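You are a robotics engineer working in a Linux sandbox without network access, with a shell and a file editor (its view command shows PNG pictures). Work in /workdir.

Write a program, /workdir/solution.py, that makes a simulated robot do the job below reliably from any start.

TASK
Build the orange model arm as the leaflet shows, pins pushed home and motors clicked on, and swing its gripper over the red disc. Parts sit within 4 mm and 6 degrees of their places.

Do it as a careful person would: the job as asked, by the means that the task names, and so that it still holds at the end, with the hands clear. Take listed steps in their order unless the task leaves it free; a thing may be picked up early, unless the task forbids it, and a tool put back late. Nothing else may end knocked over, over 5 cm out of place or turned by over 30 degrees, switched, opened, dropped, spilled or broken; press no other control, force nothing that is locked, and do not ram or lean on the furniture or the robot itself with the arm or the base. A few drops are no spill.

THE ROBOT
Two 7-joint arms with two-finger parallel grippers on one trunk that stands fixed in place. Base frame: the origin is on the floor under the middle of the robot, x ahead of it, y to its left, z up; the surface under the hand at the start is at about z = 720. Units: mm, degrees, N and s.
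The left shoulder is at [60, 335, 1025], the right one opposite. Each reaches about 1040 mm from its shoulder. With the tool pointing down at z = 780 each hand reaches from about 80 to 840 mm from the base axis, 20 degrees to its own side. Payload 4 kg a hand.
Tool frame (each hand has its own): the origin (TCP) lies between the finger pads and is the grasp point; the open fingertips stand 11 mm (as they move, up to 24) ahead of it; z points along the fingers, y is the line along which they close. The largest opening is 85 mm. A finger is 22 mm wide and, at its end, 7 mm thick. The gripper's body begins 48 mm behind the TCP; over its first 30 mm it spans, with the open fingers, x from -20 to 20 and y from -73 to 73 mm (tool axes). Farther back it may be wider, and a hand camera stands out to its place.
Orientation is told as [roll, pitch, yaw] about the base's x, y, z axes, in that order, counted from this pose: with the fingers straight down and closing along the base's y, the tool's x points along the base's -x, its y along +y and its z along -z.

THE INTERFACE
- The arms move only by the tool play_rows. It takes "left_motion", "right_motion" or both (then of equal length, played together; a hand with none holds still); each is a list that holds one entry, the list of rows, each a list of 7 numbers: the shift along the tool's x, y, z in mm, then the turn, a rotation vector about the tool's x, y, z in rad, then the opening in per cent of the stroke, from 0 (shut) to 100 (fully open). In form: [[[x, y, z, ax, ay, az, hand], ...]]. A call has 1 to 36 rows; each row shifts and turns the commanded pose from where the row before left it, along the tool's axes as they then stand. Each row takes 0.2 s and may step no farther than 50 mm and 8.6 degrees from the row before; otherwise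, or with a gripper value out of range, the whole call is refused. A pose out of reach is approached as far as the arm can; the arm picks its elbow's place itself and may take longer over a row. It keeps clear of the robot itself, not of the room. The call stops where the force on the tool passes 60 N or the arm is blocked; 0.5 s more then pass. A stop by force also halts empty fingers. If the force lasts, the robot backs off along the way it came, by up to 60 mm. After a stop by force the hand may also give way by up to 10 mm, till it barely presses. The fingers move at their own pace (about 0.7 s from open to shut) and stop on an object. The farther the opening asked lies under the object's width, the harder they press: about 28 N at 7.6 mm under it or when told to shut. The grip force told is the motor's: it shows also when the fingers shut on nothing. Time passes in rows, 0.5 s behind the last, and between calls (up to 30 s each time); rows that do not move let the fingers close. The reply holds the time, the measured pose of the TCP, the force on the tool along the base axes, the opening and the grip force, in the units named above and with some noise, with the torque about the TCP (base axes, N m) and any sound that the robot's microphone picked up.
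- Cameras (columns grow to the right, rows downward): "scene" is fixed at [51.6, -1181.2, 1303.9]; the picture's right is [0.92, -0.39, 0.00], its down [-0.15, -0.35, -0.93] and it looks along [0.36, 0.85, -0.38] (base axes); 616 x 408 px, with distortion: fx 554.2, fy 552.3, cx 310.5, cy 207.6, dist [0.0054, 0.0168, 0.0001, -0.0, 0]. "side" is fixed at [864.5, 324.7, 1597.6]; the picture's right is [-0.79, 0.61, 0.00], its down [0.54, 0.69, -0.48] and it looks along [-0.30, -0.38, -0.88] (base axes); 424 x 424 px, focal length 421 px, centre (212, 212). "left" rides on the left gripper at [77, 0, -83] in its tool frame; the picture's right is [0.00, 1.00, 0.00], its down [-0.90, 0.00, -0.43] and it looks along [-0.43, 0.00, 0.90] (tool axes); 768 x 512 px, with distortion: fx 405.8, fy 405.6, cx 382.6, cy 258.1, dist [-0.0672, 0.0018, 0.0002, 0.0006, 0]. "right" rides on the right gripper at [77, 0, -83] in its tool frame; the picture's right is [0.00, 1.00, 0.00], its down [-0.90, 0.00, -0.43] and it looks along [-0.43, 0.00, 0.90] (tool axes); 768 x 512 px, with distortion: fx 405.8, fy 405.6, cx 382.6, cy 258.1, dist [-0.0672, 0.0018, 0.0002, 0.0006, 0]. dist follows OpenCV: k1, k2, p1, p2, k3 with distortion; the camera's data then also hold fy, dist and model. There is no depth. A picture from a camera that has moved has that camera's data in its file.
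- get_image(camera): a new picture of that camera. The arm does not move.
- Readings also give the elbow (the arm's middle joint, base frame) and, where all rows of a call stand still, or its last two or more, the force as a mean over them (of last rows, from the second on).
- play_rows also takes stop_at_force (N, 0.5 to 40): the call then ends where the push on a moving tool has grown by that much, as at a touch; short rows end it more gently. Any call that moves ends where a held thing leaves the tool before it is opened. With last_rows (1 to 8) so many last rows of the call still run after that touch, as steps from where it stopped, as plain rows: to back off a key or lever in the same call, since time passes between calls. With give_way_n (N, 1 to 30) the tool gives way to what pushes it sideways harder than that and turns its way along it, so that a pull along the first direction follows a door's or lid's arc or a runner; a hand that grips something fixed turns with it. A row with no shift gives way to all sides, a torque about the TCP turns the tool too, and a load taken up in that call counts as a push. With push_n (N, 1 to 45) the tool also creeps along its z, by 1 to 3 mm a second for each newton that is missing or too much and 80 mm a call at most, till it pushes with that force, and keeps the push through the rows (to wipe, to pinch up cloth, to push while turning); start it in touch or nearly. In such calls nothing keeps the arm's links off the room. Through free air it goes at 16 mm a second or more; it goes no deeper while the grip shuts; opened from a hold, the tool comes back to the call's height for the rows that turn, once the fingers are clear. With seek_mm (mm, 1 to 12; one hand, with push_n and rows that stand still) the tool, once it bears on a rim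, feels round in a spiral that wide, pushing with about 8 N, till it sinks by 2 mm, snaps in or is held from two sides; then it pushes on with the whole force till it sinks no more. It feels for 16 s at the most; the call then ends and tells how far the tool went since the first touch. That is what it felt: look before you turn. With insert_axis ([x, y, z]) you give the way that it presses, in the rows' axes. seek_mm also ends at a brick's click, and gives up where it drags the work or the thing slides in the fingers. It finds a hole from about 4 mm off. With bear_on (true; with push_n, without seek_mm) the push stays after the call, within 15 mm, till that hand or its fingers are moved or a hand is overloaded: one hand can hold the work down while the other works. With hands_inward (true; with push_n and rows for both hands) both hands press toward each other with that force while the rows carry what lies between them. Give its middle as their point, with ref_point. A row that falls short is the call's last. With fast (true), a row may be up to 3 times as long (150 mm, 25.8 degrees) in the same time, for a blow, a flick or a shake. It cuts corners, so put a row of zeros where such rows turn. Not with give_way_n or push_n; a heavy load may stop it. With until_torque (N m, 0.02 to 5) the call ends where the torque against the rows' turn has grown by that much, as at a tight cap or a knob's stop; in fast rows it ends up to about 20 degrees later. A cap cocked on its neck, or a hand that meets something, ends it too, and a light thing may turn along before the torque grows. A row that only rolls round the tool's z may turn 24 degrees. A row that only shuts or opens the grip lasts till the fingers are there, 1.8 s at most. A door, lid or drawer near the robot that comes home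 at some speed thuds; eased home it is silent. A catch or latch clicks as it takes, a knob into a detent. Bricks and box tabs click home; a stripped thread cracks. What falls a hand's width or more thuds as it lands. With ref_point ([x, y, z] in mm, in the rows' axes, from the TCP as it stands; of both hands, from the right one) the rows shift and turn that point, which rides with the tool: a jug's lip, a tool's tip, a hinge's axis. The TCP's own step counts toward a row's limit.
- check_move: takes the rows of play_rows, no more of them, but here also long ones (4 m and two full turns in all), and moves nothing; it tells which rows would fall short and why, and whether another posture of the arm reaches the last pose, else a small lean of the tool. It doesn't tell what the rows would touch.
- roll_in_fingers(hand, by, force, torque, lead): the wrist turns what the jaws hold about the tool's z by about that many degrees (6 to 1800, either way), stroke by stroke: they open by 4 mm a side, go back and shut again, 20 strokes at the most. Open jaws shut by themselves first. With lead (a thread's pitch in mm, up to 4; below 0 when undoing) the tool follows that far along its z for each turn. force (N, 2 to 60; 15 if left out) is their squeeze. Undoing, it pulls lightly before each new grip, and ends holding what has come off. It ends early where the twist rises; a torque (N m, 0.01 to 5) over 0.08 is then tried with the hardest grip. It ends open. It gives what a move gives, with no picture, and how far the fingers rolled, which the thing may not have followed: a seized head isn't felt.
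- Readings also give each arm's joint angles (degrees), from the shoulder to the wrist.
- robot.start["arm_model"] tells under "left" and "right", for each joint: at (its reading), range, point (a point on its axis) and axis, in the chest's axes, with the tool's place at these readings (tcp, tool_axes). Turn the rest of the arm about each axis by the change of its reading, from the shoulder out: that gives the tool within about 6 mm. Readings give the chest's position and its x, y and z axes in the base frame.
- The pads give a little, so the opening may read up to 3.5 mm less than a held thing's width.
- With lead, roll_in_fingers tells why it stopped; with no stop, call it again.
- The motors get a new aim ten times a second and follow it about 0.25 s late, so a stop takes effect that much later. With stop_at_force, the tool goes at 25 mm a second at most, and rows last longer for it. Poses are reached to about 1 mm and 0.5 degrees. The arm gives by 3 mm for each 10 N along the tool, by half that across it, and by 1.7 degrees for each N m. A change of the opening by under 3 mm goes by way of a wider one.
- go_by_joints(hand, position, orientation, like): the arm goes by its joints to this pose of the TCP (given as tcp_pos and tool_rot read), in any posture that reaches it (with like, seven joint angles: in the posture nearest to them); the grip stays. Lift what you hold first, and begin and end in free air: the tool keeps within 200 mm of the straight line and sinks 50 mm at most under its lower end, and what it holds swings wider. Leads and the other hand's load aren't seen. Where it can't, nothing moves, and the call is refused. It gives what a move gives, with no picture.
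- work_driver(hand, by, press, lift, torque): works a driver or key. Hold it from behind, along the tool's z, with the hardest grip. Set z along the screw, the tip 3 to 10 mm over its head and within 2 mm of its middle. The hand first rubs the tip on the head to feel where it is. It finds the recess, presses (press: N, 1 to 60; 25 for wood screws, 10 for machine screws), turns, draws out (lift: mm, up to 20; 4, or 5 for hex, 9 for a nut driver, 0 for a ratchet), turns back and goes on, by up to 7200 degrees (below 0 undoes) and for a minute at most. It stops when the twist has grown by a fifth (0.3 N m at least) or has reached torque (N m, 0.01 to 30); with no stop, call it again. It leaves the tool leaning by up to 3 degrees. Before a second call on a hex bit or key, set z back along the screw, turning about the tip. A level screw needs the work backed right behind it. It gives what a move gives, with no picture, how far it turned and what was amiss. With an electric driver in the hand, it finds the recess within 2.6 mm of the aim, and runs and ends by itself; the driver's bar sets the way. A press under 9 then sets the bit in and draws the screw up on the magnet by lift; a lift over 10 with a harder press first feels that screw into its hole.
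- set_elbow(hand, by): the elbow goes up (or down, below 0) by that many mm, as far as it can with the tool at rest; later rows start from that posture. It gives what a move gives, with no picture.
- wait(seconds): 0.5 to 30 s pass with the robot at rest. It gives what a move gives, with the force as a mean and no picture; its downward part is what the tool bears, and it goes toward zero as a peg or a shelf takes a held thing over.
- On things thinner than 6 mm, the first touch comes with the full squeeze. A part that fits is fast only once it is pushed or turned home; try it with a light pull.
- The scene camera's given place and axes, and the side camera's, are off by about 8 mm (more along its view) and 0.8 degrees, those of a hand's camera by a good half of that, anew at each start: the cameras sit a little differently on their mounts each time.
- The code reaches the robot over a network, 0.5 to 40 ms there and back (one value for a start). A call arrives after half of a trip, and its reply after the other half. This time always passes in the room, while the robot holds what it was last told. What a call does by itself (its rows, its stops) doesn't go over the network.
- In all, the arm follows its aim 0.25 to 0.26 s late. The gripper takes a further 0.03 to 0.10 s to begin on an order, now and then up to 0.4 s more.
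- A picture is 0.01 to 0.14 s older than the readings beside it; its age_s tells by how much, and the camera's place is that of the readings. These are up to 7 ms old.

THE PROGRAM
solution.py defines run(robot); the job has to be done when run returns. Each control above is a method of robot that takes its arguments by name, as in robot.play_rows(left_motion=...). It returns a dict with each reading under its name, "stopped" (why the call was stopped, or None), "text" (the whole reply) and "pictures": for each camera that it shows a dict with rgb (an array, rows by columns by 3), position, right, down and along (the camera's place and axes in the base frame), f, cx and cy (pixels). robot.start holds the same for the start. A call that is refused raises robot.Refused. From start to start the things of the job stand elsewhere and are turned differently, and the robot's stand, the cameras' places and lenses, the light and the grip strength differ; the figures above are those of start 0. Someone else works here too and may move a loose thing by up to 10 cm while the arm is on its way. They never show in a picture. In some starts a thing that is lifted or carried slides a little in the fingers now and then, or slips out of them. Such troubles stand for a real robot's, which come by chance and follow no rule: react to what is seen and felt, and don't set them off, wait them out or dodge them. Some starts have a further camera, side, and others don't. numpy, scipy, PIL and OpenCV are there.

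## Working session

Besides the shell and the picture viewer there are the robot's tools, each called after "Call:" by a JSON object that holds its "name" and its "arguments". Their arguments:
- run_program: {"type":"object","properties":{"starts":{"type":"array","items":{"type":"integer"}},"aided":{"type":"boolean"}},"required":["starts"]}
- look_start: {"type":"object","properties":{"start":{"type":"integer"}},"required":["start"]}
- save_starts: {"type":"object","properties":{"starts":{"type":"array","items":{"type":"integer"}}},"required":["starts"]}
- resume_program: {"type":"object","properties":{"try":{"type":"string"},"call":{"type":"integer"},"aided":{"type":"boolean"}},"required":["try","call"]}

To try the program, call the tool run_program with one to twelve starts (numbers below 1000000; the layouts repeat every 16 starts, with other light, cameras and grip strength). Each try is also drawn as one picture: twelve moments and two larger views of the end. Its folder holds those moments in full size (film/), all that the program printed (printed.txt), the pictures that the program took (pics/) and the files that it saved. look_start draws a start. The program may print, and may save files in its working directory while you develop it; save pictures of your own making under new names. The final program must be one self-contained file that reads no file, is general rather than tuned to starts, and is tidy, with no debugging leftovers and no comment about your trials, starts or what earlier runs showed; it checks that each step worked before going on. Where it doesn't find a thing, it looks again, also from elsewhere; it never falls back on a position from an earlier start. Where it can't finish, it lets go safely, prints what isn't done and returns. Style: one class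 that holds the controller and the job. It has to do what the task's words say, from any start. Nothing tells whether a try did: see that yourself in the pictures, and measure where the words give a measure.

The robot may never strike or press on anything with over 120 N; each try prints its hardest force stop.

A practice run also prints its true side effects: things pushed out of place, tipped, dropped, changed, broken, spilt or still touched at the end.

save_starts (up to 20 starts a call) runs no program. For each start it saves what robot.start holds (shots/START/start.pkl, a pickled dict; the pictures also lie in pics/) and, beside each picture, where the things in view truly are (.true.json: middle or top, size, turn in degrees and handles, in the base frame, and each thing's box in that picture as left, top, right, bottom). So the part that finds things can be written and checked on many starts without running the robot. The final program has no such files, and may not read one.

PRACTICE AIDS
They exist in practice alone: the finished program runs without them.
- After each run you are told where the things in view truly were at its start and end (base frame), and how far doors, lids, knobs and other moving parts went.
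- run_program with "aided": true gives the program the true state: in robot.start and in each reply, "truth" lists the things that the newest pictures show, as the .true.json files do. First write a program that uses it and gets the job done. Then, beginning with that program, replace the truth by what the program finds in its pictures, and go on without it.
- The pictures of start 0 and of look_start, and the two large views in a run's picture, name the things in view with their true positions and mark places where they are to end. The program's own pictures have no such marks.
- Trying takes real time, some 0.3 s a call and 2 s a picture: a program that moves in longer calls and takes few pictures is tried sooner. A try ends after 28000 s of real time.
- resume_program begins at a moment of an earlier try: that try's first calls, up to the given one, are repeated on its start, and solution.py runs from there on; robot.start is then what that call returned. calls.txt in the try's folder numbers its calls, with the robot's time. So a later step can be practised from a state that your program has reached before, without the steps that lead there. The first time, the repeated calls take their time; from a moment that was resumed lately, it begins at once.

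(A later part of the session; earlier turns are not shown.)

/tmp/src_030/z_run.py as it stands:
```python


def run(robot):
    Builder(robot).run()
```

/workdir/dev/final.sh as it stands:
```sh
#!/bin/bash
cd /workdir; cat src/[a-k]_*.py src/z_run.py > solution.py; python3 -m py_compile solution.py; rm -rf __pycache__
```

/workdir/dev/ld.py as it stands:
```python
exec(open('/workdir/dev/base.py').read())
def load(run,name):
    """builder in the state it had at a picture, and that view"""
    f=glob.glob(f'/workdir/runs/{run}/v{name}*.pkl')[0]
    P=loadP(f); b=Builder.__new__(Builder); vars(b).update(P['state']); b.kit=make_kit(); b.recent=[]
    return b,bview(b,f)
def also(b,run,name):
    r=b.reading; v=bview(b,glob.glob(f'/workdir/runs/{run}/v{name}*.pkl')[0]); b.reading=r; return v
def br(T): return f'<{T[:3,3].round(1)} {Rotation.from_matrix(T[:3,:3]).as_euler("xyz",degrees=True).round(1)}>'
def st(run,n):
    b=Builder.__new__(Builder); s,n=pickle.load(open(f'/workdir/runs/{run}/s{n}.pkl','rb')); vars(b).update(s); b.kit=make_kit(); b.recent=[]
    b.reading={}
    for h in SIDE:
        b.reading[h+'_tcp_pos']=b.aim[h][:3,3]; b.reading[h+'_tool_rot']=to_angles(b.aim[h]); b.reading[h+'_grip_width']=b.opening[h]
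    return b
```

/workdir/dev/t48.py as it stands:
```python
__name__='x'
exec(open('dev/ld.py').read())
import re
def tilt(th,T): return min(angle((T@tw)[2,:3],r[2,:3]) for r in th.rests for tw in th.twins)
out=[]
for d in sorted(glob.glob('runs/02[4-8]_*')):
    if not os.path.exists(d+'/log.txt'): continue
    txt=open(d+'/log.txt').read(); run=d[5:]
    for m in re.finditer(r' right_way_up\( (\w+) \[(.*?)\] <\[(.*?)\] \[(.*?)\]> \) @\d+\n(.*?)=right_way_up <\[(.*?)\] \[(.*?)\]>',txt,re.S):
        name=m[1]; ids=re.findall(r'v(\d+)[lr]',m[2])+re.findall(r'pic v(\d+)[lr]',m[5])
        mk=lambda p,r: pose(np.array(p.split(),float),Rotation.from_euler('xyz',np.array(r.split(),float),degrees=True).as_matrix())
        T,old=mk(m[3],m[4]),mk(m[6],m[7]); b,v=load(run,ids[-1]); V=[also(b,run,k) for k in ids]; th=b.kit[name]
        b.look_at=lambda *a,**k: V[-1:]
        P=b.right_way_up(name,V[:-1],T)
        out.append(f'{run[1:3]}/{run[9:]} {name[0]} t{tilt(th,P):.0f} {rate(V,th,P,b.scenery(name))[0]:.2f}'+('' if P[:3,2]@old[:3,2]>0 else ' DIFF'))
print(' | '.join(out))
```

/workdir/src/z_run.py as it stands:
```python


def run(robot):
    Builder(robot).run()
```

```bash
cd /workdir && cat src/f_search.py; sed -n 294,300p src/g_builder.py; sed -n 1,30p src/h_seeing.py
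```

```text
# ---------------------------------------------------------------- finding things in pictures

SIGHTS = np.array([(np.sqrt(1 - z * z) * np.cos(2.39996 * k), np.sqrt(1 - z * z) * np.sin(2.39996 * k), z)
                   for k, z in enumerate(np.linspace(-0.99, 0.99, 100))], np.float32)
UNSEEN = np.array(8 * [0.2] + 5 * [0.4], np.float32)


def ramp(value, low, high):
    return np.clip((value - low) / (high - low), 0, 1)


def paint_layers(image, usual):
    """How well each pixel fits each paint. Glare washes colours out, so pale pixels count a little for them."""
    hue, rich, bright = cv2.split(cv2.cvtColor(image / usual, cv2.COLOR_RGB2HSV))
    dull = ramp(rich * np.minimum(bright, 1), 0.3, 0.18)
    washed = 0.25 * ramp(rich, 0.25, 0.12) * ramp(bright, 1.0, 1.2)
    coloured = [np.maximum(washed, ramp(abs((hue - middle + 180) % 360 - 180), width + 8, width)
                           * ramp(rich, least, least + 0.12) * ramp(bright, 0.15, 0.3))
                for middle, width, least in ((26, 14, 0.22), (352, 12, 0.14), (218, 18, 0.1))]
    return np.dstack(coloured + [dull * ramp(bright, 0.85, 0.6), dull * ramp(bright, 0.3, 0.5)])


def edge_layers(image):
    """How well each pixel lies near an edge in each of eight directions."""
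    gx, gy = (cv2.Sobel(image, -1, *order, scale=1 / 8) for order in ((1, 0), (0, 1)))
    xx, yy, xy = (cv2.transform(product, np.full((1, 3), 1 / 3)) for product in (gx * gx, gy * gy, gx * gy))
    strength, doubled = ramp(np.sqrt(xx + yy), 2.0, 8.0), np.arctan2(2 * xy, xx - yy)
    layers = [cv2.GaussianBlur(cv2.dilate(strength * ramp(np.cos(doubled - k * np.pi / 4), 0.5, 0.9), np.ones((2, 2))),
                               (0, 0), 0.9) for k in range(8)]
    return np.dstack([layers[k] - 0.4 * layers[k - 4] for k in range(8)])


def clues(view, shrink, others):
    """The edge and paint layers of the shrunk picture, and where neither the hands nor known things are in the way."""
    if shrink not in view.levels:
        image = cv2.resize(view.image, None, fx=1 / shrink, fy=1 / shrink, interpolation=cv2.INTER_AREA)
        view.levels[shrink] = np.dstack([edge_layers(image), paint_layers(image, view.light)]).astype(np.float16)
    layers = view.levels[shrink].astype(np.float32)
    free = np.pad(np.ones(np.subtract(layers.shape[:2], 2), np.uint8), 1)
    for form, T, *_ in view.screens + others:
        C = inverse(view.camera) @ T
        for s in form.solids:
            points = apply(C, s.points)
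            if points[:, 2].max() > 20:
                rim = cv2.convexHull((pixels(view, points[points[:, 2] > 20]) / shrink).astype(np.int32))
                cv2.polylines(free, [rim], True, 0, 2)
                if s.paint != "navy":
                    cv2.fillConvexPoly(free, rim, 0)
    layers[free == 0] = UNSEEN
    return layers, free.astype(np.float32)


def templates(thing, sights):
    """Edge points, their directions, painted points and their paints, of a thing as seen from each of the SIGHTS."""
    for sight in set(sights.tolist()) - thing.drawn:
        eye = thing.form.middle + 350 * SIGHTS[sight]
        line = outline(thing.form, eye, thing.form.radius / 15)
        share = np.cumsum(line.weight * (1 + line.rim))
        edge = np.searchsorted(share, (np.arange(40) + 0.5) / 40 * share[-1])
        some = np.arange(0, len(thing.cloud), len(thing.cloud) // 100)
        shown = some[~hidden(thing.form, thing.cloud[some], eye)]
        shown = shown[np.linspace(0, len(shown) - 1, 12).astype(int)]
        for store, value in zip(thing.templates, (line.points[edge], line.along[edge], thing.cloud[shown],
                                                  8 + thing.paints[shown])):
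            store[sight] = value
        thing.drawn.add(sight)
    return thing.templates


def look_up(layers, u, v, layer=0):
    rows, columns, depth = np.atleast_3d(layers).shape
    u, v = np.clip(u, 0, columns - 1).astype(np.int32), np.clip(v, 0, rows - 1).astype(np.int32)
    return layers.ravel()[(v * columns + u) * depth + layer]


def projector(view, shrink):
    """The matrix that takes points of the room to homogeneous pixels of the shrunk picture."""
    lens = np.eye(4)
    lens[:2, :3] = np.c_[np.diag(view.focal), view.centre + 0.5] / shrink
    return lens @ inverse(view.camera)


def likeness(view, shrink, layers, thing, poses):
    """How well the picture shows the thing at each of the poses."""
    P = projector(view, shrink)[:3].astype(np.float32) @ poses
    eyes = np.einsum("nji,nj->ni", poses[:, :3, :3], view.camera[:3, 3].astype(np.float32) - poses[:, :3, 3])
    sights = np.argmax((eyes - thing.form.middle.astype(np.float32)) @ SIGHTS.T, 1)
    points, along, painted, paint = templates(thing, sights)

    def project(stored, which, weight=1):
        return np.moveaxis(P[which, :, :3] @ stored[sights[which]].swapaxes(1, 2) + weight * P[which, :, 3:], 1, 0)

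    u, v, depth = project(painted, slice(None))
    score = look_up(layers, u / depth, v / depth, paint[sights]).mean(1)
    good = score > 0.3
    (u, v, depth), (du, dv, dz) = project(points, good), project(along, good, 0)
    u, v = u / depth, v / depth
    direction = (np.arctan2(du - u * dz, v * dz - dv) * np.float32(8 / np.pi) + 8.5).astype(np.int32) & 7
    score[good] = look_up(layers, u, v, direction).mean(1) * (0.3 + 0.7 * score[good])
    return score * good


def prospects(views, thing, middles, shrink, others):
    """The spots, the most promising first, where a thing's middle may be, and a function that scores poses at them."""
    stacks, weights, promise = [], [], 0
    for view in views:
        layers, free = clues(view, shrink, list(others))
        P = projector(view, shrink).astype(np.float32)
        u, v, depth = P[:3, :3] @ middles.T.astype(np.float32) + P[:3, 3:]
        depth = np.maximum(depth, 50)
        u, v = u / depth, v / depth
        size = int(thing.form.radius * view.focal[0] / np.median(depth).clip(150, 400) / shrink) | 1
        sources = (1, 2), (layers[..., 8 + thing.paint], 1), (np.maximum.reduce(cv2.split(layers)[:8]), 2)
        shown, paint, edges = (cv2.blur(layer * free, (k * size, k * size), borderType=cv2.BORDER_CONSTANT)
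                               for layer, k in sources)
        shown = np.pad(shown[1:-1, 1:-1], 1)
        weights.append(look_up(shown, u, v) ** 2 * (300 / np.maximum(depth, 300)) ** 2)
        likely = np.sqrt(np.abs(paint * edges))
        promise += weights[-1] * look_up(likely / (cv2.blur(likely, (5 * size, 5 * size)) + 0.1), u, v)
        stacks.append(layers)
    weights = np.array(weights)
    order = np.argsort(-promise / (weights.sum(0) + 0.05))
    weights *= weights >= np.maximum(np.sort(weights, 0)[-3:][0], 0.03)

    def score(poses, spots):
        total, poses = np.zeros(len(poses)), poses.astype(np.float32)
        for view, layers, weight in zip(views, stacks, weights[:, spots]):
            for some in np.array_split(np.nonzero(weight)[0], len(poses) // 4000 + 1):
                total[some] += weight[some] * likeness(view, shrink, layers, thing, poses[some])
        return total / (weights[:, spots].sum(0) + 0.05)

    return order, score


def distinct(thing, poses, scores, count, spacing):
    """The few best poses that differ from each other by the spacing."""
    best = []
    for k in np.argsort(-scores)[:150]:
        if scores[k] > 0.1 and len(best) < count and all(misfit(thing, poses[k], other) > spacing for other in best):
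            best.append(poses[k])
    return best


def match(views, thing, turns, spots, shrink, others=(), effort=1, spacing=12):
    """Tries a thing in each of the turns, shifted to the most promising of the spots. Gives the likeliest poses."""
    order, score = prospects(views, thing, spots + apply(turns[0], thing.form.middle), shrink, others)
    order = order[:effort * min(30000 // len(turns), 6000)]
    poses, order = np.repeat(turns, len(order), 0), np.tile(order, len(turns))
    poses[:, :3, 3] += spots[order]
    return distinct(thing, poses, score(poses, order), 2 + 2 * effort, spacing)


def match_tumbled(views, thing, spots, others):
    """The likeliest poses in any attitude: random ones about the spots, which climb from coarse pictures to fine."""
    def scattered(turns, middles):
        poses = np.tile(np.eye(4), (len(middles), 1, 1))
        poses[:, :3, :3], poses[:, :3, 3] = turns.as_matrix(), middles - turns.apply(thing.form.middle)
        return poses

    random, radius = np.random.default_rng(len(spots)), thing.form.radius
    coarse = 8 if radius > 100 else 4 if radius > 35 else 2
    order, score = prospects(views, thing, spots, coarse, others)
    homes = order[(1500 * random.random(300000) ** 2).astype(int)]
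    turns, middles = Rotation.from_quat(random.normal(size=(len(homes), 4))), spots[homes]
    scores = score(scattered(turns, middles), homes)
    for count, shrink, stride in ((4000, coarse, 0.14), (2000, coarse, 0.08), (1000, coarse // 2, 0.06),
                                  (400, coarse // 2, 0.03), (200, 2, 0.02)):
        score = prospects(views, thing, spots, max(shrink, 2), others)[1]
        kept = np.repeat(np.argsort(-scores)[:count], 40)
        steps = random.normal(0, stride, (len(kept), 6)) * (np.arange(len(kept)) % 40 > 0)[:, None]
        turns = turns[kept] * Rotation.from_rotvec(steps[:, 3:])
        middles, homes = middles[kept] + 0.5 * radius * steps[:, :3], homes[kept]
        scores = score(scattered(turns, middles), homes)
        best = scores.reshape(-1, 40).argmax(1) + 40 * np.arange(count)
        turns, middles, homes, scores = turns[best], middles[best], homes[best], scores[best]
    return distinct(thing, scattered(turns, middles), scores, 8, radius / 5)


def misfit(thing, A, B):
    """How far (mm) the ends of a thing lie apart between two poses, whichever way round it looks the same."""
    ends = thing.form.middle + np.vstack([np.eye(3), -np.eye(3)]) * thing.form.reach
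    if thing.is_round:
        return np.linalg.norm(apply(A, ends[[2, 5]]) - apply(B, ends[[2, 5]]), axis=1).max()
    return min(np.linalg.norm(apply(A, ends) - apply(B @ twin, ends), axis=1).max() for twin in thing.twins)


def edge_hits(view, line):
    """From 0 to 1, how well the picture bears out each edge point."""
    offset, strength = find_edges(view, line, 2.5)
    at, along = line.uv + offset[:, None] * line.normal, line.normal[:, ::-1] * (0.5, -0.5)
    askew = np.sqrt(np.mean((sample(view.image, at + along) - sample(view.image, at - along)) ** 2, 1))
    return ramp(strength, 1.5, 5) * ramp(abs(offset) / line.zoom, 1.8, 0.8) * ramp(askew / (strength + 1), 0.7, 0.35)


def marks_seen(views, form, T):
    """How well the views bear out the marks on a shape's faces; with none in sight, as well as by chance."""
    hits, weights = [0.25], [5.0]
    for view in views:
        line = trace(view, form, T)
        if len(line.uv) >= 8:
            hits.extend(edge_hits(SimpleNamespace(image=view.patterned), line))
            weights.extend(line.weight * (line.owner < 0))
    return np.average(hits, weights=weights)


def rate(views, thing, T, others=()):
    """From 0 to 1, how well the views bear out a thing at pose T, and how much of it they show."""
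    scores, shares = [], []
    for view in views:
        line = trace(view, thing.form, T, others)
        if len(line.uv) < 8:
            continue
        some = np.arange(0, len(thing.cloud), len(thing.cloud) // 200)
        some = some[~hidden(thing.form, thing.cloud[some], inverse(line.C)[:3, 3])]
        uv = pixels(view, apply(line.C, thing.cloud[some]))
        shown = inside(view, uv) & ~covered(view, apply(T, thing.cloud[some]), others)
        if shown.any():
            paints = paint_layers(sample(view.image, uv[shown][None]), view.light)[0]
            colour = paints[np.arange(len(paints)), thing.paints[some[shown]]].mean()
            edges = np.average(edge_hits(view, line), weights=line.weight * (1 + line.rim))
            scores.append(edges * min(1, 0.25 + colour))
            shares.append(shown.mean())
    shares = np.array(shares) ** 2
    return (np.dot(scores, shares) / (shares.sum() + 0.04), np.sqrt(shares.sum())) if scores else (0.0, 0.0)


def calibrate(views, things, mounts, reach, seen=None):
    """One step of fitting the cameras' mounts and the poses of things that lie on the table, all together.

    things: shape and pose of each. seen: where each view shows the first thing, while the views still disagree.
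    Gives the mounts, the poses, and how much higher the table lies.
    """
    hands, blocks, offsets, weights = list(mounts), [], [], []
    for (v, view), (k, (form, T)) in itertools.product(enumerate(views), enumerate(things)):
        P = seen[v] if seen else T
        line = trace(view, form, P, things[:k] + things[k + 1:])
        if len(line.uv) > 8:
            row = edge_equations(view, line, reach)
            by_pose = row.by_shape @ np.kron(np.eye(2), T[:3, :3].T)
            blocks.append(np.hstack([row.by_camera * (hand == view.hand) for hand in hands] + [by_pose[:, 2:3]]
                                    + [by_pose[:, [0, 1, 5]] * (each == k) for each in range(len(things))]))
            offsets.append(row.offset + row.by_shape @ to_step(inverse(T) @ P))
            weights.append(row.weight / np.sqrt(1 + len(line.uv) / 60))
    information = np.diag(1 / np.array(2 * [5, 5, 5, 0.01, 0.01, 0.01] + [10] + len(things) * [20, 20, 0.2]) ** 2)
    change = robust_step(np.vstack(blocks), np.concatenate(offsets), np.concatenate(weights), information,
                         np.zeros(len(information)), 10 if seen else reach / 2.5)
    poses = [pose(T[:3, 3] + (x, y, change[12]), turn(Z, np.degrees(yaw))[:3, :3] @ T[:3, :3])
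             for (_, T), (x, y, yaw) in zip(things, change[13:].reshape(-1, 3))]
    return {hand: mounts[hand] @ from_step(change[6 * k:]) for k, hand in enumerate(hands)}, poses, change[12]
        return self.play(hand, poses) and apart(self.tool(hand), goal)[0] < 8 and loaded == (hand in self.held)

    def park(self, hand):
        """Takes a hand out of the other's way."""
        if apart(self.tool(hand), self.home(hand))[0] > 30 and self.travel(hand, self.home(hand)):
            self.unwind(hand)
        return apart(self.tool(hand), self.home(hand))[0] <= 30

    # ------------------------------------------------------------ seeing

    def view_of(self, hand, picture):
        view, other = make_view(picture), OTHER[hand]
        view.hand, view.tool, view.camera = hand, self.tool(hand), self.tool(hand) @ self.mounts[hand]
        view.screens = [(shape(hand_shape(round(self.width(hand))).solids[:8]), view.tool, 0.5),
                        (hand_shape(round(self.width(other))), self.tool(other), 1.5)]
        return view

    def look(self, hand):
        """A new picture. The last few are kept until the model is touched again."""
        self.recent = self.recent[-5:] + [self.view_of(hand, self.robot.get_image(camera=hand)["pictures"][hand])]
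        return self.recent[-1]

    def look_at(self, target, distance, unlike=(), hands=tuple(SIDE), slants=(10, 30), ways=range(0, 360, 30),
                name=None, along=None):
        """A picture of a spot, from a free place that differs from the views given: a list of one view, or of none.

        name: the thing at the spot. along: a line that the camera should look along.
        """
        eyes = [turn(Z, way) @ turn(Y, slant) @ shift(z=distance) for slant in slants for way in ways]
        poses = np.array([pose(target) @ eye @ turn(X, 180) @ roll @ inverse(CAMERA)
                          for eye in eyes for roll in ROUND[::2]])
        hands = [hand for hand in hands if hand not in self.held]
        spots, form = target + grid(*[(-12, 12)] * 2, (0, 15)), hand_shape(round(OPEN))
        clouds = self.obstacles() + [placed(body, T) for hand in self.held
                                     for body, T in self.bodies(hand, self.tool(hand))]
        screens = [(hand_shape(round(self.width(hand))), self.tool(hand), 1.5) for hand in self.held]
        costs, sights = [np.zeros(0)], unit((poses @ CAMERA)[:, :3, 3] - target)
```

```bash
cd /workdir && bash dev/final.sh && wc -l solution.py && grep -nE "open\(|pickle|truth|log\(|import " solution.py; awk 'length>120' solution.py | wc -l; cp solution.py /workdir/dev/final_032.py; (timeout 400 python3 dev/t48.py 2>&1 | cut -c1-160 | tail -50)
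```

```text
2279 solution.py
6:import contextlib
7:import functools
8:import itertools
9:from types import SimpleNamespace
11:import cv2
12:import numpy as np
13:from scipy.spatial import ConvexHull, cKDTree
14:from scipy.spatial.transform import Rotation
0
24/1 c t0 0.93 | 24/11 c t0 0.88 | 24/12 c t0 0.91 | 24/13 c t0 0.87 | 24/2 c t0 0.87 | 24/4 d t0 0.97 | 24/6 d t0 0.88 | 24/7 d t0 0.95 | 24/9 c t0 0.87 | 25/4
```

```bash
cd /workdir && cat dev/t48.py; (nohup python3 dev/t48.py > /tmp/t48.txt 2>&1 &) ; echo started
```

```text
__name__='x'
exec(open('dev/ld.py').read())
import re
def tilt(th,T): return min(angle((T@tw)[2,:3],r[2,:3]) for r in th.rests for tw in th.twins)
out=[]
for d in sorted(glob.glob('runs/02[4-8]_*')):
    if not os.path.exists(d+'/log.txt'): continue
    txt=open(d+'/log.txt').read(); run=d[5:]
    for m in re.finditer(r' right_way_up\( (\w+) \[(.*?)\] <\[(.*?)\] \[(.*?)\]> \) @\d+\n(.*?)=right_way_up <\[(.*?)\] \[(.*?)\]>',txt,re.S):
        name=m[1]; ids=re.findall(r'v(\d+)[lr]',m[2])+re.findall(r'pic v(\d+)[lr]',m[5])
        mk=lambda p,r: pose(np.array(p.split(),float),Rotation.from_euler('xyz',np.array(r.split(),float),degrees=True).as_matrix())
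        T,old=mk(m[3],m[4]),mk(m[6],m[7]); b,v=load(run,ids[-1]); V=[also(b,run,k) for k in ids]; th=b.kit[name]
        b.look_at=lambda *a,**k: V[-1:]
        P=b.right_way_up(name,V[:-1],T)
        out.append(f'{run[1:3]}/{run[9:]} {name[0]} t{tilt(th,P):.0f} {rate(V,th,P,b.scenery(name))[0]:.2f}'+('' if P[:3,2]@old[:3,2]>0 else ' DIFF'))
print(' | '.join(out))
started
```

Call:
{"name": "run_program", "arguments": {"starts": [120,121,122,123,124,125,126,127,128,129,130,131]}}

```text
start 120: the program ran to its end; ended at 824 s after 590 calls; force stops 0; side effects: none; picture: runs/032_start120/film.png
truly, at the start (base frame, mm): disc post middle [415.0, -146.0, 754.0], turned -152.0 degrees; disc cradle middle [391.0, -331.0, 730.0], turned 61.0 degrees; model disc middle [415.0, -455.0, 729.0], turned 101.0 degrees; arm pedestal middle [451.0, 126.0, 743.0], turned -88.0 degrees; arm turret middle [406.0, 224.0, 748.0], turned 96.0 degrees; lower arm middle [389.0, -1.0, 734.0], turned 85.0 degrees; joint pin middle [666.0, 165.0, 740.0], turned -90.0 degrees; forearm middle [671.0, -302.0, 742.0], turned -90.0 degrees; joint pin middle [665.0, 95.0, 739.0], turned -90.0 degrees; model gripper middle [542.0, -272.0, 760.0], turned -91.0 degrees; cable conduit middle [738.0, -257.0, 743.0], turned 124.0 degrees; model motor middle [378.0, -77.0, 735.0], turned -178.0 degrees; model motor middle [695.0, -147.0, 735.0], turned 41.0 degrees; green plug middle [550.0, -568.0, 728.0], turned -90.0 degrees; green lead middle [443.0, -605.0, 723.0]; green plug middle [550.0, -642.0, 728.0], turned -90.0 degrees
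truly, at the end (base frame, mm): disc post middle [576.0, -185.0, 764.0], turned -125.0 degrees; disc cradle middle [576.0, -186.0, 800.0], turned -42.0 degrees; model disc middle [576.0, -186.0, 813.0], turned -31.0 degrees; arm pedestal middle [576.0, -40.0, 753.0], turned -71.0 degrees; arm turret middle [577.0, -32.0, 782.0], turned -90.0 degrees; lower arm middle [576.0, -37.0, 847.0], turned -89.0 degrees; joint pin middle [567.0, -44.0, 796.0], turned -90.0 degrees; forearm middle [577.0, -87.0, 907.0], turned -90.0 degrees; joint pin middle [568.0, -31.0, 897.0], turned -91.0 degrees; model gripper middle [577.0, -185.0, 889.0], turned -90.0 degrees; cable conduit middle [577.0, -109.0, 934.0], turned -90.0 degrees; model motor middle [577.0, -8.0, 793.0], turned 0.0 degrees; model motor middle [577.0, -30.0, 936.0], turned -158.0 degrees; green lead middle [443.0, -605.0, 723.0]; green plug middle [550.0, -568.0, 728.0], turned -90.0 degrees; planet gear middle [556.0, 610.0, 736.0], turned -90.0 degrees
The forearm slipped out of the fingers.
The arm is built, and its gripper hangs over the disc.

start 121: the program ran to its end; ended at 712 s after 537 calls; force stops 0; side effects: none; picture: runs/032_start121/film.png
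truly, at the start (base frame, mm): disc post middle [668.0, -337.0, 754.0], turned -128.0 degrees; disc cradle middle [766.0, -380.0, 730.0], turned 58.0 degrees; model disc middle [494.0, -297.0, 729.0], turned -124.0 degrees; arm pedestal middle [455.0, 204.0, 743.0], turned 32.0 degrees; arm turret middle [395.0, 306.0, 748.0], turned 8.0 degrees; lower arm middle [692.0, 41.0, 735.0], turned 76.0 degrees; joint pin middle [666.0, 215.0, 740.0], turned -90.0 degrees; forearm middle [683.0, -132.0, 742.0], turned -109.0 degrees; joint pin middle [665.0, 145.0, 739.0], turned -90.0 degrees; model gripper middle [688.0, 279.0, 760.0], turned 76.0 degrees; cable conduit middle [422.0, -213.0, 743.0], turned 175.0 degrees; model motor middle [474.0, -50.0, 735.0], turned -150.0 degrees; model motor middle [465.0, 84.0, 735.0], turned -121.0 degrees; model arm leaflet middle [902.0, -98.0, 853.0], turned -96.0 degrees
truly, at the end (base frame, mm): disc post middle [576.0, -135.0, 764.0], turned 85.0 degrees; disc cradle middle [575.0, -135.0, 800.0], turned 147.0 degrees; model disc middle [575.0, -134.0, 813.0], turned -49.0 degrees; arm pedestal middle [576.0, 10.0, 753.0], turned -69.0 degrees; arm turret middle [577.0, 18.0, 782.0], turned -90.0 degrees; lower arm middle [576.0, 12.0, 847.0], turned 90.0 degrees; joint pin middle [568.0, 6.0, 797.0], turned -91.0 degrees; forearm middle [576.0, -38.0, 907.0], turned -90.0 degrees; joint pin middle [568.0, 20.0, 897.0], turned -91.0 degrees; model gripper middle [577.0, -136.0, 889.0], turned 91.0 degrees; cable conduit middle [577.0, -59.0, 934.0], turned 90.0 degrees; model motor middle [577.0, 41.0, 793.0], turned -85.0 degrees; model motor middle [577.0, 19.0, 936.0], turned 123.0 degrees; green lead middle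 [443.0, -555.0, 723.0]; green plug middle [550.0, -518.0, 728.0], turned -90.0 degrees; green plug middle [550.0, -592.0, 728.0], turned -90.0 degrees
The lower arm slipped out of the fingers.
The arm is built, and its gripper hangs over the disc.

start 122: the program ran to its end; ended at 716 s after 662 calls; force stops 0; side effects: none; picture: runs/032_start122/film.png
truly, at the start (base frame, mm): disc post middle [692.0, -42.0, 754.0], turned -68.0 degrees; disc cradle middle [504.0, -540.0, 730.0], turned -30.0 degrees; model disc middle [502.0, -433.0, 729.0], turned 33.0 degrees; arm pedestal middle [433.0, 106.0, 743.0], turned 86.0 degrees; arm turret middle [714.0, 188.0, 748.0], turned -167.0 degrees; lower arm middle [398.0, -29.0, 734.0], turned -36.0 degrees; joint pin middle [666.0, 115.0, 740.0], turned -90.0 degrees; forearm middle [681.0, -325.0, 742.0], turned 70.0 degrees; joint pin middle [665.0, 45.0, 739.0], turned -90.0 degrees; model gripper middle [737.0, -111.0, 760.0], turned -165.0 degrees; cable conduit middle [411.0, -206.0, 743.0], turned 128.0 degrees; model motor middle [494.0, -194.0, 735.0], turned 84.0 degrees; model motor middle [397.0, -442.0, 735.0], turned 137.0 degrees; green plug middle [550.0, -618.0, 728.0], turned -90.0 degrees; green lead middle [443.0, -655.0, 723.0]; green plug middle [550.0, -692.0, 728.0], turned -90.0 degrees
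truly, at the end (base frame, mm): disc post middle [576.0, -235.0, 764.0], turned -174.0 degrees; disc cradle middle [577.0, -235.0, 800.0], turned -42.0 degrees; model disc middle [577.0, -235.0, 813.0], turned 40.0 degrees; arm pedestal middle [576.0, -90.0, 753.0], turned -90.0 degrees; arm turret middle [577.0, -81.0, 782.0], turned -90.0 degrees; lower arm middle [577.0, -87.0, 847.0], turned -90.0 degrees; joint pin middle [568.0, -94.0, 797.0], turned -89.0 degrees; forearm middle [577.0, -137.0, 907.0], turned -90.0 degrees; joint pin middle [568.0, -81.0, 897.0], turned -89.0 degrees; model gripper middle [577.0, -235.0, 889.0], turned -90.0 degrees; cable conduit middle [576.0, -159.0, 934.0], turned 90.0 degrees; model motor middle [577.0, -58.0, 793.0], turned -8.0 degrees; model motor middle [577.0, -80.0, 936.0], turned 28.0 degrees; planet gear middle [556.0, 560.0, 736.0], turned -90.0 degrees; sun gear middle [556.0, 650.0, 753.0], turned -90.0 degrees; green lead middle [443.0, -655.0, 723.0]
The arm is built, and its gripper hangs over the disc.

start 123: the program ran to its end; ended at 771 s after 561 calls; force stops 0; side effects: none; picture: runs/032_start123/film.png
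truly, at the start (base frame, mm): disc post middle [487.0, -400.0, 754.0], turned -11.0 degrees; disc cradle middle [549.0, -309.0, 730.0], turned -165.0 degrees; model disc middle [669.0, -291.0, 729.0], turned 116.0 degrees; arm pedestal middle [726.0, 282.0, 743.0], turned 9.0 degrees; arm turret middle [523.0, 299.0, 748.0], turned 32.0 degrees; lower arm middle [526.0, 19.0, 734.0], turned 13.0 degrees; joint pin middle [716.0, 215.0, 740.0], turned -90.0 degrees; forearm middle [785.0, -273.0, 742.0], turned -79.0 degrees; joint pin middle [715.0, 145.0, 739.0], turned -90.0 degrees; model gripper middle [455.0, 54.0, 760.0], turned -47.0 degrees; cable conduit middle [527.0, 166.0, 743.0], turned 57.0 degrees; model motor middle [437.0, 228.0, 735.0], turned -150.0 degrees; model motor middle [512.0, -208.0, 735.0], turned 101.0 degrees; green plug middle [600.0, -518.0, 728.0], turned -90.0 degrees; green lead middle [493.0, -555.0, 723.0]
truly, at the end (base frame, mm): disc post middle [626.0, -134.0, 764.0], turned -101.0 degrees; disc cradle middle [626.0, -134.0, 800.0], turned 91.0 degrees; model disc middle [625.0, -134.0, 813.0], turned -61.0 degrees; arm pedestal middle [626.0, 10.0, 753.0], turned -107.0 degrees; arm turret middle [627.0, 19.0, 782.0], turned -90.0 degrees; lower arm middle [626.0, 13.0, 847.0], turned 90.0 degrees; joint pin middle [618.0, 5.0, 797.0], turned -91.0 degrees; forearm middle [626.0, -37.0, 907.0], turned -90.0 degrees; joint pin middle [618.0, 19.0, 897.0], turned -90.0 degrees; model gripper middle [626.0, -135.0, 889.0], turned -90.0 degrees; cable conduit middle [626.0, -59.0, 934.0], turned 90.0 degrees; model motor middle [626.0, 42.0, 793.0], turned -60.0 degrees; model motor middle [626.0, 20.0, 936.0], turned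 -127.0 degrees; green lead middle [493.0, -555.0, 723.0]; green plug middle [600.0, -518.0, 728.0], turned -90.0 degrees; green plug middle [600.0, -592.0, 728.0], turned -90.0 degrees
The turret slipped out of the fingers.
The arm is built, and its gripper hangs over the disc.

start 124: the program ran to its end; ended at 739 s after 553 calls; force stops 0; side effects: none; picture: runs/032_start124/film.png
truly, at the start (base frame, mm): disc post middle [761.0, -360.0, 754.0], turned 30.0 degrees; disc cradle middle [555.0, -343.0, 730.0], turned 65.0 degrees; model disc middle [675.0, -424.0, 729.0], turned -32.0 degrees; arm pedestal middle [501.0, -36.0, 743.0], turned -64.0 degrees; arm turret middle [464.0, 247.0, 748.0], turned -163.0 degrees; lower arm middle [800.0, 34.0, 734.0], turned -11.0 degrees; joint pin middle [716.0, 215.0, 740.0], turned -90.0 degrees; forearm middle [750.0, -158.0, 742.0], turned -125.0 degrees; joint pin middle [715.0, 145.0, 739.0], turned -90.0 degrees; model gripper middle [583.0, 310.0, 760.0], turned 156.0 degrees; cable conduit middle [454.0, 95.0, 743.0], turned -130.0 degrees; model motor middle [429.0, -81.0, 735.0], turned -12.0 degrees; model motor middle [508.0, -167.0, 735.0], turned 93.0 degrees; green plug middle [600.0, -518.0, 728.0], turned -90.0 degrees; green lead middle [493.0, -555.0, 723.0]
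truly, at the end (base frame, mm): disc post middle [626.0, -135.0, 764.0], turned 150.0 degrees; disc cradle middle [626.0, -135.0, 800.0], turned 37.0 degrees; model disc middle [626.0, -134.0, 813.0], turned -176.0 degrees; arm pedestal middle [626.0, 10.0, 753.0], turned 76.0 degrees; arm turret middle [626.0, 18.0, 782.0], turned -90.0 degrees; lower arm middle [626.0, 13.0, 847.0], turned -90.0 degrees; joint pin middle [617.0, 5.0, 796.0], turned -90.0 degrees; forearm middle [626.0, -37.0, 907.0], turned -90.0 degrees; joint pin middle [617.0, 19.0, 897.0], turned -89.0 degrees; model gripper middle [627.0, -136.0, 889.0], turned 90.0 degrees; cable conduit middle [626.0, -59.0, 934.0], turned -90.0 degrees; model motor middle [626.0, 42.0, 793.0], turned 161.0 degrees; model motor middle [626.0, 20.0, 936.0], turned -143.0 degrees; green lead middle [493.0, -555.0, 723.0]; green plug middle [600.0, -518.0, 728.0], turned -90.0 degrees; green plug middle [600.0, -592.0, 728.0], turned -90.0 degrees
The lower arm slipped out of the fingers.
The arm is built, and its gripper hangs over the disc.

start 125: the program ran to its end; ended at 686 s after 524 calls; force stops 0; side effects: none; picture: runs/032_start125/film.png
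truly, at the start (base frame, mm): disc post middle [436.0, 29.0, 754.0], turned -60.0 degrees; disc cradle middle [518.0, -332.0, 730.0], turned 136.0 degrees; model disc middle [418.0, -378.0, 729.0], turned 123.0 degrees; arm pedestal middle [459.0, 261.0, 743.0], turned -126.0 degrees; arm turret middle [848.0, 236.0, 748.0], turned 139.0 degrees; lower arm middle [600.0, 188.0, 738.0], turned 110.0 degrees; joint pin middle [716.0, 215.0, 740.0], turned -90.0 degrees; forearm middle [720.0, -257.0, 742.0], turned -92.0 degrees; joint pin middle [715.0, 145.0, 739.0], turned -90.0 degrees; model gripper middle [476.0, -49.0, 760.0], turned -97.0 degrees; cable conduit middle [607.0, 84.0, 743.0], turned -175.0 degrees; model motor middle [741.0, -82.0, 735.0], turned -142.0 degrees; model motor middle [551.0, -227.0, 735.0], turned -29.0 degrees
truly, at the end (base frame, mm): disc post middle [626.0, -135.0, 764.0], turned -89.0 degrees; disc cradle middle [626.0, -135.0, 800.0], turned 122.0 degrees; model disc middle [627.0, -134.0, 813.0], turned 77.0 degrees; arm pedestal middle [626.0, 10.0, 753.0], turned -76.0 degrees; arm turret middle [627.0, 18.0, 782.0], turned -90.0 degrees; lower arm middle [627.0, 13.0, 847.0], turned -90.0 degrees; joint pin middle [618.0, 6.0, 797.0], turned -91.0 degrees; forearm middle [626.0, -37.0, 907.0], turned -91.0 degrees; joint pin middle [618.0, 20.0, 897.0], turned -90.0 degrees; model gripper middle [626.0, -135.0, 889.0], turned 89.0 degrees; cable conduit middle [626.0, -59.0, 934.0], turned 89.0 degrees; model motor middle [627.0, 42.0, 793.0], turned -126.0 degrees; model motor middle [627.0, 20.0, 936.0], turned 152.0 degrees; green lead middle [493.0, -555.0, 723.0]; green plug middle [600.0, -518.0, 728.0],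 turned -90.0 degrees; green plug middle [600.0, -592.0, 728.0], turned -90.0 degrees
The arm is built, and its gripper hangs over the disc.

start 126: the program ran to its end; ended at 702 s after 521 calls; force stops 0; side effects: none; picture: runs/032_start126/film.png
truly, at the start (base frame, mm): disc post middle [619.0, -202.0, 754.0], turned 72.0 degrees; disc cradle middle [625.0, -386.0, 730.0], turned -179.0 degrees; model disc middle [549.0, -302.0, 729.0], turned -117.0 degrees; arm pedestal middle [443.0, 84.0, 743.0], turned 163.0 degrees; arm turret middle [470.0, 279.0, 748.0], turned 85.0 degrees; lower arm middle [838.0, 311.0, 734.0], turned -98.0 degrees; joint pin middle [716.0, 265.0, 740.0], turned -90.0 degrees; forearm middle [777.0, -249.0, 742.0], turned 63.0 degrees; joint pin middle [715.0, 195.0, 739.0], turned -90.0 degrees; model gripper middle [742.0, -5.0, 760.0], turned -7.0 degrees; cable conduit middle [486.0, -41.0, 743.0], turned -179.0 degrees; model motor middle [518.0, 185.0, 735.0], turned -22.0 degrees; model motor middle [451.0, -280.0, 735.0], turned 109.0 degrees; green plug middle [600.0, -468.0, 728.0], turned -90.0 degrees; green lead middle [493.0, -505.0, 723.0]; green plug middle [600.0, -542.0, 728.0], turned -90.0 degrees
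truly, at the end (base frame, mm): disc post middle [626.0, -85.0, 764.0], turned -9.0 degrees; disc cradle middle [626.0, -85.0, 800.0], turned -146.0 degrees; model disc middle [625.0, -85.0, 813.0], turned -83.0 degrees; arm pedestal middle [626.0, 60.0, 753.0], turned 166.0 degrees; arm turret middle [627.0, 68.0, 782.0], turned -91.0 degrees; lower arm middle [627.0, 63.0, 847.0], turned 90.0 degrees; joint pin middle [617.0, 56.0, 796.0], turned -91.0 degrees; forearm middle [626.0, 13.0, 907.0], turned -91.0 degrees; joint pin middle [618.0, 69.0, 897.0], turned -90.0 degrees; model gripper middle [625.0, -85.0, 889.0], turned 89.0 degrees; cable conduit middle [626.0, -9.0, 934.0], turned -91.0 degrees; model motor middle [627.0, 92.0, 793.0], turned -112.0 degrees; model motor middle [627.0, 70.0, 936.0], turned -141.0 degrees; green lead middle [493.0, -505.0, 723.0]; yellow lead middle [493.0, -640.0, 723.0]; green plug middle [600.0, -542.0, 728.0], turned -90.0 degrees
The arm is built, and its gripper hangs over the disc.

start 127: the program ran to its end; ended at 810 s after 603 calls; force stops 0; side effects: none; picture: runs/032_start127/film.png
truly, at the start (base frame, mm): disc post middle [502.0, -312.0, 754.0], turned 161.0 degrees; disc cradle middle [633.0, -427.0, 730.0], turned 105.0 degrees; model disc middle [502.0, -383.0, 729.0], turned -110.0 degrees; arm pedestal middle [811.0, 191.0, 743.0], turned -167.0 degrees; arm turret middle [474.0, 138.0, 748.0], turned -73.0 degrees; lower arm middle [572.0, 11.0, 745.0], turned 127.0 degrees; joint pin middle [666.0, 165.0, 740.0], turned -90.0 degrees; forearm middle [705.0, -263.0, 742.0], turned -74.0 degrees; joint pin middle [665.0, 95.0, 739.0], turned -90.0 degrees;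 model gripper middle [461.0, -61.0, 760.0], turned -89.0 degrees; cable conduit middle [420.0, -275.0, 743.0], turned 46.0 degrees; model motor middle [688.0, -23.0, 735.0], turned -2.0 degrees; model motor middle [442.0, 246.0, 735.0], turned 56.0 degrees; model arm leaflet middle [890.0, -127.0, 853.0], turned -87.0 degrees
truly, at the end (base frame, mm): disc post middle [576.0, -185.0, 764.0], turned 29.0 degrees; disc cradle middle [576.0, -185.0, 800.0], turned 4.0 degrees; model disc middle [576.0, -185.0, 813.0], turned -32.0 degrees; arm pedestal middle [576.0, -40.0, 753.0], turned 89.0 degrees; arm turret middle [577.0, -31.0, 782.0], turned -91.0 degrees; lower arm middle [577.0, -37.0, 847.0], turned -90.0 degrees; joint pin middle [568.0, -43.0, 796.0], turned -93.0 degrees; forearm middle [576.0, -87.0, 907.0], turned -91.0 degrees; joint pin middle [568.0, -31.0, 897.0], turned -92.0 degrees; model gripper middle [576.0, -185.0, 889.0], turned -91.0 degrees; cable conduit middle [576.0, -109.0, 934.0], turned -90.0 degrees; model motor middle [577.0, -8.0, 793.0], turned -94.0 degrees; model motor middle [577.0, -30.0, 936.0], turned 32.0 degrees; green lead middle [443.0, -605.0, 723.0]; green plug middle [550.0, -568.0, 728.0], turned -90.0 degrees; planet gear middle [556.0, 610.0, 736.0], turned -90.0 degrees
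The forearm slipped out of the fingers.
The blue motor slipped out of the fingers.
The arm is built, and its gripper hangs over the disc.

start 128: the program ran to its end; ended at 645 s after 482 calls; force stops 0; side effects: none; picture: runs/032_start128/film.png
truly, at the start (base frame, mm): disc post middle [402.0, -77.0, 754.0], turned -27.0 degrees; disc cradle middle [429.0, -250.0, 730.0], turned 20.0 degrees; model disc middle [586.0, -274.0, 729.0], turned -32.0 degrees; arm pedestal middle [382.0, 0.0, 743.0], turned -17.0 degrees; arm turret middle [437.0, 196.0, 748.0], turned -50.0 degrees; lower arm middle [829.0, 142.0, 734.0], turned 159.0 degrees; joint pin middle [666.0, 215.0, 740.0], turned -90.0 degrees; forearm middle [690.0, -289.0, 742.0], turned -104.0 degrees; joint pin middle [665.0, 145.0, 739.0], turned -90.0 degrees; model gripper middle [711.0, -94.0, 760.0], turned 111.0 degrees; cable conduit middle [475.0, -407.0, 743.0], turned -37.0 degrees; model motor middle [451.0, 17.0, 735.0], turned 142.0 degrees; model motor middle [507.0, -258.0, 735.0], turned -147.0 degrees; green plug middle [550.0, -518.0, 728.0], turned -90.0 degrees
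truly, at the end (base frame, mm): disc post middle [576.0, -135.0, 764.0], turned 119.0 degrees; disc cradle middle [576.0, -135.0, 800.0], turned -40.0 degrees; model disc middle [576.0, -136.0, 813.0], turned -138.0 degrees; arm pedestal middle [576.0, 10.0, 753.0], turned 42.0 degrees; arm turret middle [576.0, 18.0, 782.0], turned -90.0 degrees; lower arm middle [576.0, 13.0, 847.0], turned -89.0 degrees; joint pin middle [567.0, 6.0, 796.0], turned -89.0 degrees; forearm middle [576.0, -38.0, 907.0], turned -90.0 degrees; joint pin middle [567.0, 20.0, 897.0], turned -92.0 degrees; model gripper middle [577.0, -136.0, 889.0], turned -90.0 degrees; cable conduit middle [576.0, -59.0, 934.0], turned -89.0 degrees; model motor middle [576.0, 42.0, 793.0], turned 179.0 degrees; model motor middle [576.0, 19.0, 936.0], turned 161.0 degrees; green lead middle [443.0, -555.0, 723.0]; green plug middle [550.0, -518.0, 728.0], turned -90.0 degrees; green plug middle [550.0, -592.0, 728.0], turned -90.0 degrees
The arm is built, and its gripper hangs over the disc.

start 129: the program ran to its end; ended at 818 s after 618 calls; force stops 0; side effects: none; picture: runs/032_start129/film.png
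truly, at the start (base frame, mm): disc post middle [701.0, -406.0, 754.0], turned 8.0 degrees; disc cradle middle [620.0, -450.0, 730.0], turned 62.0 degrees; model disc middle [741.0, -309.0, 729.0], turned -52.0 degrees; arm pedestal middle [488.0, -1.0, 743.0], turned 36.0 degrees; arm turret middle [799.0, -30.0, 748.0], turned 16.0 degrees; lower arm middle [862.0, 136.0, 734.0], turned 21.0 degrees; joint pin middle [766.0, 165.0, 740.0], turned -90.0 degrees; forearm middle [828.0, -333.0, 742.0], turned -93.0 degrees; joint pin middle [765.0, 95.0, 739.0], turned -90.0 degrees; model gripper middle [742.0, 222.0, 760.0], turned -154.0 degrees; cable conduit middle [527.0, -182.0, 743.0], turned -161.0 degrees; model motor middle [529.0, 130.0, 735.0], turned -153.0 degrees; model motor middle [606.0, 109.0, 735.0], turned -100.0 degrees
truly, at the end (base frame, mm): disc post middle [676.0, -184.0, 764.0], turned -101.0 degrees; disc cradle middle [676.0, -184.0, 800.0], turned -143.0 degrees; model disc middle [676.0, -184.0, 813.0], turned 19.0 degrees; arm pedestal middle [676.0, -40.0, 753.0], turned 104.0 degrees; arm turret middle [677.0, -32.0, 782.0], turned -90.0 degrees; lower arm middle [676.0, -37.0, 847.0], turned -89.0 degrees; joint pin middle [667.0, -44.0, 796.0], turned -96.0 degrees; forearm middle [677.0, -87.0, 907.0], turned -90.0 degrees; joint pin middle [668.0, -30.0, 897.0], turned -90.0 degrees; model gripper middle [678.0, -186.0, 889.0], turned -90.0 degrees; cable conduit middle [677.0, -109.0, 934.0], turned -89.0 degrees; model motor middle [677.0, -8.0, 793.0], turned -143.0 degrees; model motor middle [677.0, -30.0, 936.0], turned -79.0 degrees; green lead middle [543.0, -605.0, 723.0]; green plug middle [650.0, -568.0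, 728.0], turned -90.0 degrees; planet gear middle [656.0, 610.0, 736.0], turned -90.0 degrees
The arm is built, and its gripper hangs over the disc.

start 130: the program ran to its end; ended at 794 s after 627 calls; force stops 0; side effects: none; picture: runs/032_start130/film.png
truly, at the start (base frame, mm): disc post middle [469.0, -101.0, 754.0], turned 162.0 degrees; disc cradle middle [389.0, -407.0, 730.0], turned 103.0 degrees; model disc middle [501.0, -508.0, 729.0], turned -94.0 degrees; arm pedestal middle [469.0, 30.0, 743.0], turned 79.0 degrees; arm turret middle [469.0, 150.0, 748.0], turned -31.0 degrees; lower arm middle [624.0, 188.0, 734.0], turned 70.0 degrees; joint pin middle [666.0, 115.0, 740.0], turned -90.0 degrees; forearm middle [692.0, -451.0, 742.0], turned 6.0 degrees; joint pin middle [665.0, 45.0, 739.0], turned -90.0 degrees; model gripper middle [383.0, 122.0, 760.0], turned -4.0 degrees; cable conduit middle [409.0, -149.0, 743.0], turned 179.0 degrees; model motor middle [424.0, -40.0, 735.0], turned 94.0 degrees; model motor middle [603.0, 128.0, 735.0], turned 15.0 degrees; model arm leaflet middle [864.0, -155.0, 853.0], turned -79.0 degrees
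truly, at the end (base frame, mm): disc post middle [576.0, -235.0, 764.0], turned 138.0 degrees; disc cradle middle [576.0, -234.0, 800.0], turned 10.0 degrees; model disc middle [576.0, -234.0, 813.0], turned 45.0 degrees; arm pedestal middle [576.0, -90.0, 753.0], turned -37.0 degrees; arm turret middle [577.0, -82.0, 782.0], turned -91.0 degrees; lower arm middle [577.0, -87.0, 847.0], turned 90.0 degrees; joint pin middle [568.0, -94.0, 797.0], turned -72.0 degrees; forearm middle [576.0, -138.0, 907.0], turned -90.0 degrees; joint pin middle [568.0, -81.0, 897.0], turned -90.0 degrees; model gripper middle [576.0, -236.0, 889.0], turned -90.0 degrees; cable conduit middle [576.0, -159.0, 934.0], turned 89.0 degrees; model motor middle [577.0, -58.0, 793.0], turned 138.0 degrees; model motor middle [577.0, -81.0, 936.0], turned -40.0 degrees; planet gear middle [556.0, 560.0, 736.0], turned -90.0 degrees; green lead middle [443.0, -655.0, 723.0]; green plug middle [550.0, -618.0, 728.0], turned -90.0 degrees
The gripper slipped out of the fingers.
The arm is built, and its gripper hangs over the disc.

start 131: the program ran to its end; ended at 721 s after 540 calls; force stops 0; side effects: none; picture: runs/032_start131/film.png
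truly, at the start (base frame, mm): disc post middle [584.0, -266.0, 754.0], turned -67.0 degrees; disc cradle middle [567.0, -177.0, 730.0], turned -33.0 degrees; model disc middle [471.0, -104.0, 729.0], turned -122.0 degrees; arm pedestal middle [392.0, 157.0, 743.0], turned 0.0 degrees; arm turret middle [414.0, 352.0, 748.0], turned -6.0 degrees; lower arm middle [470.0, 75.0, 734.0], turned -177.0 degrees; joint pin middle [665.0, 315.0, 740.0], turned -90.0 degrees; forearm middle [683.0, 60.0, 742.0], turned 98.0 degrees; joint pin middle [665.0, 245.0, 739.0], turned -90.0 degrees; model gripper middle [500.0, 165.0, 760.0], turned -60.0 degrees; cable conduit middle [595.0, -338.0, 743.0], turned -35.0 degrees; model motor middle [481.0, 241.0, 735.0], turned 46.0 degrees; model motor middle [478.0, -180.0, 735.0], turned -168.0 degrees; model arm leaflet middle [848.0, 6.0, 853.0], turned -88.0 degrees; green plug middle [550.0, -418.0, 728.0], turned -90.0 degrees
truly, at the end (base frame, mm): disc post middle [576.0, -34.0, 764.0], turned 172.0 degrees; disc cradle middle [576.0, -34.0, 800.0], turned -153.0 degrees; model disc middle [576.0, -35.0, 813.0], turned -147.0 degrees; arm pedestal middle [576.0, 110.0, 753.0], turned -14.0 degrees; arm turret middle [577.0, 118.0, 782.0], turned -91.0 degrees; lower arm middle [576.0, 113.0, 847.0], turned -91.0 degrees; joint pin middle [567.0, 105.0, 796.0], turned -90.0 degrees; forearm middle [576.0, 63.0, 907.0], turned -91.0 degrees; joint pin middle [568.0, 119.0, 897.0], turned -90.0 degrees; model gripper middle [574.0, -35.0, 889.0], turned -91.0 degrees; cable conduit middle [575.0, 41.0, 934.0], turned 89.0 degrees; model motor middle [577.0, 142.0, 793.0], turned 167.0 degrees; model motor middle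 [577.0, 120.0, 936.0], turned -147.0 degrees; green lead middle [443.0, -455.0, 723.0]; yellow lead middle [443.0, -590.0, 723.0]; green plug middle [550.0, -492.0, 728.0], turned -90.0 degrees
The arm is built, and its gripper hangs over the disc.
```

```bash
cd /workdir; tr '|' '\n' < /tmp/t48.txt | awk '{printf "%s;", $0}'; echo; ls runs/032_start130/pics | grep png | tail -14; tail -14 runs/032_start130/calls.txt | cut -c1-140; cat dev/clean.py
```

```text
24/1 c t0 0.93 ; 24/11 c t0 0.88 ; 24/12 c t0 0.91 ; 24/13 c t0 0.87 ; 24/2 c t0 0.87 ; 24/4 d t0 0.97 ; 24/6 d t0 0.88 ; 24/7 d t0 0.95 ; 24/9 c t0 0.87 ; 25/48 d t0 0.87 ; 25/50 c t0 0.89 ; 25/50 d t0 0.95 ; 25/51 c t0 0.82 ; 25/53 d t1 0.88 ; 25/53 d t0 0.93 ; 25/53 c t0 0.90 ; 25/54 c t22 0.83 ; 25/54 c t10 0.58 ; 25/54 c t0 0.87 ; 25/54 d t6 0.80 ; 25/54 d t2 0.86 ; 25/55 c t0 0.83 ; 25/55 d t0 0.92 ; 25/58 c t0 0.89 ; 25/58 d t0 0.86 ; 25/58 d t0 0.88 ; 25/58 d t1 0.92 ; 25/58 d t1 0.91 ; 25/60 c t14 0.91 ; 25/60 d t0 0.81 ; 25/60 d t0 0.87 ; 25/60 d t0 0.85 ; 25/62 d t0 0.93 ; 25/62 d t0 0.98 ; 25/63 c t0 0.81 ; 27/64 d t2 0.96 ; 27/64 d t0 0.89 ; 27/79 c t0 0.88 ; 28/80 c t0 0.89 ; 28/80 c t0 0.94 ; 28/81 c t0 0.89 ; 28/81 d t13 0.83 ; 28/84 c t0 0.84 ; 28/85 c t0 0.74 ; 28/87 c t0 0.91 ; 28/87 d t0 0.91 ; 28/90 c t0 0.85 ; 28/91 c t0 0.73 ; 28/91 d t0 0.78;
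593_right.png
597_right.png
604_left.png
612_right.png
620_right.png
623_left.png
630_right.png
633_left.png
648_right.png
652_right.png
662_right.png
666_right.png
670_right.png
673_right.png
614 770.4 s check_move
615 774.3 s play_rows
616 775.6 s play_rows
617 775.7 s get_image
618 775.9 s check_move
619 783.6 s play_rows
620 785.1 s play_rows
621 785.2 s get_image
622 785.4 s check_move
623 787.9 s play_rows
624 787.9 s get_image
625 789.2 s check_move
626 794.4 s play_rows
627 794.4 s check_move
# views from a clean (unlogged) run, with a builder state from a logged run of the same start
exec(open('/workdir/dev/ld.py').read())
from PIL import Image
def cview(b,run,ref,name,width):
    hand=name.split('_')[1]; f=f'/workdir/runs/{run}/pics/{name}'
    P=json.load(open(f+'.json')); P['rgb']=np.asarray(Image.open(f+'.png').convert('RGB'))
    R=loadP(sorted(glob.glob(f'/workdir/runs/{ref}/v*{hand[0]}.pkl'))[3]); tool=from_angles(R['last'][hand+'_tcp_pos'],R['last'][hand+'_tool_rot'])
    T=told_pose(P)@inverse(inverse(tool)@told_pose(R))
    b.reading=dict(b.reading); b.reading[hand+'_tcp_pos']=T[:3,3]; b.reading[hand+'_tool_rot']=to_angles(T); b.reading[hand+'_grip_width']=width
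    o=OTHER[hand]; H=b.home(o); b.reading[o+'_tcp_pos']=H[:3,3]; b.reading[o+'_tool_rot']=to_angles(H)
    b.aim[hand]=T
    v=b.view_of(hand,P); v.rgb=v.image.clip(0,255).astype(np.uint8); return v
_ref=Builder.refine
def loud(b,name,views,T,*a,**k):
    r=_ref(b,name,views,T,*a,**k); print('    refine',name,f'{r.score:.2f} {r.share:.2f}',br(r.pose)); return r
Builder.refine=loud
```

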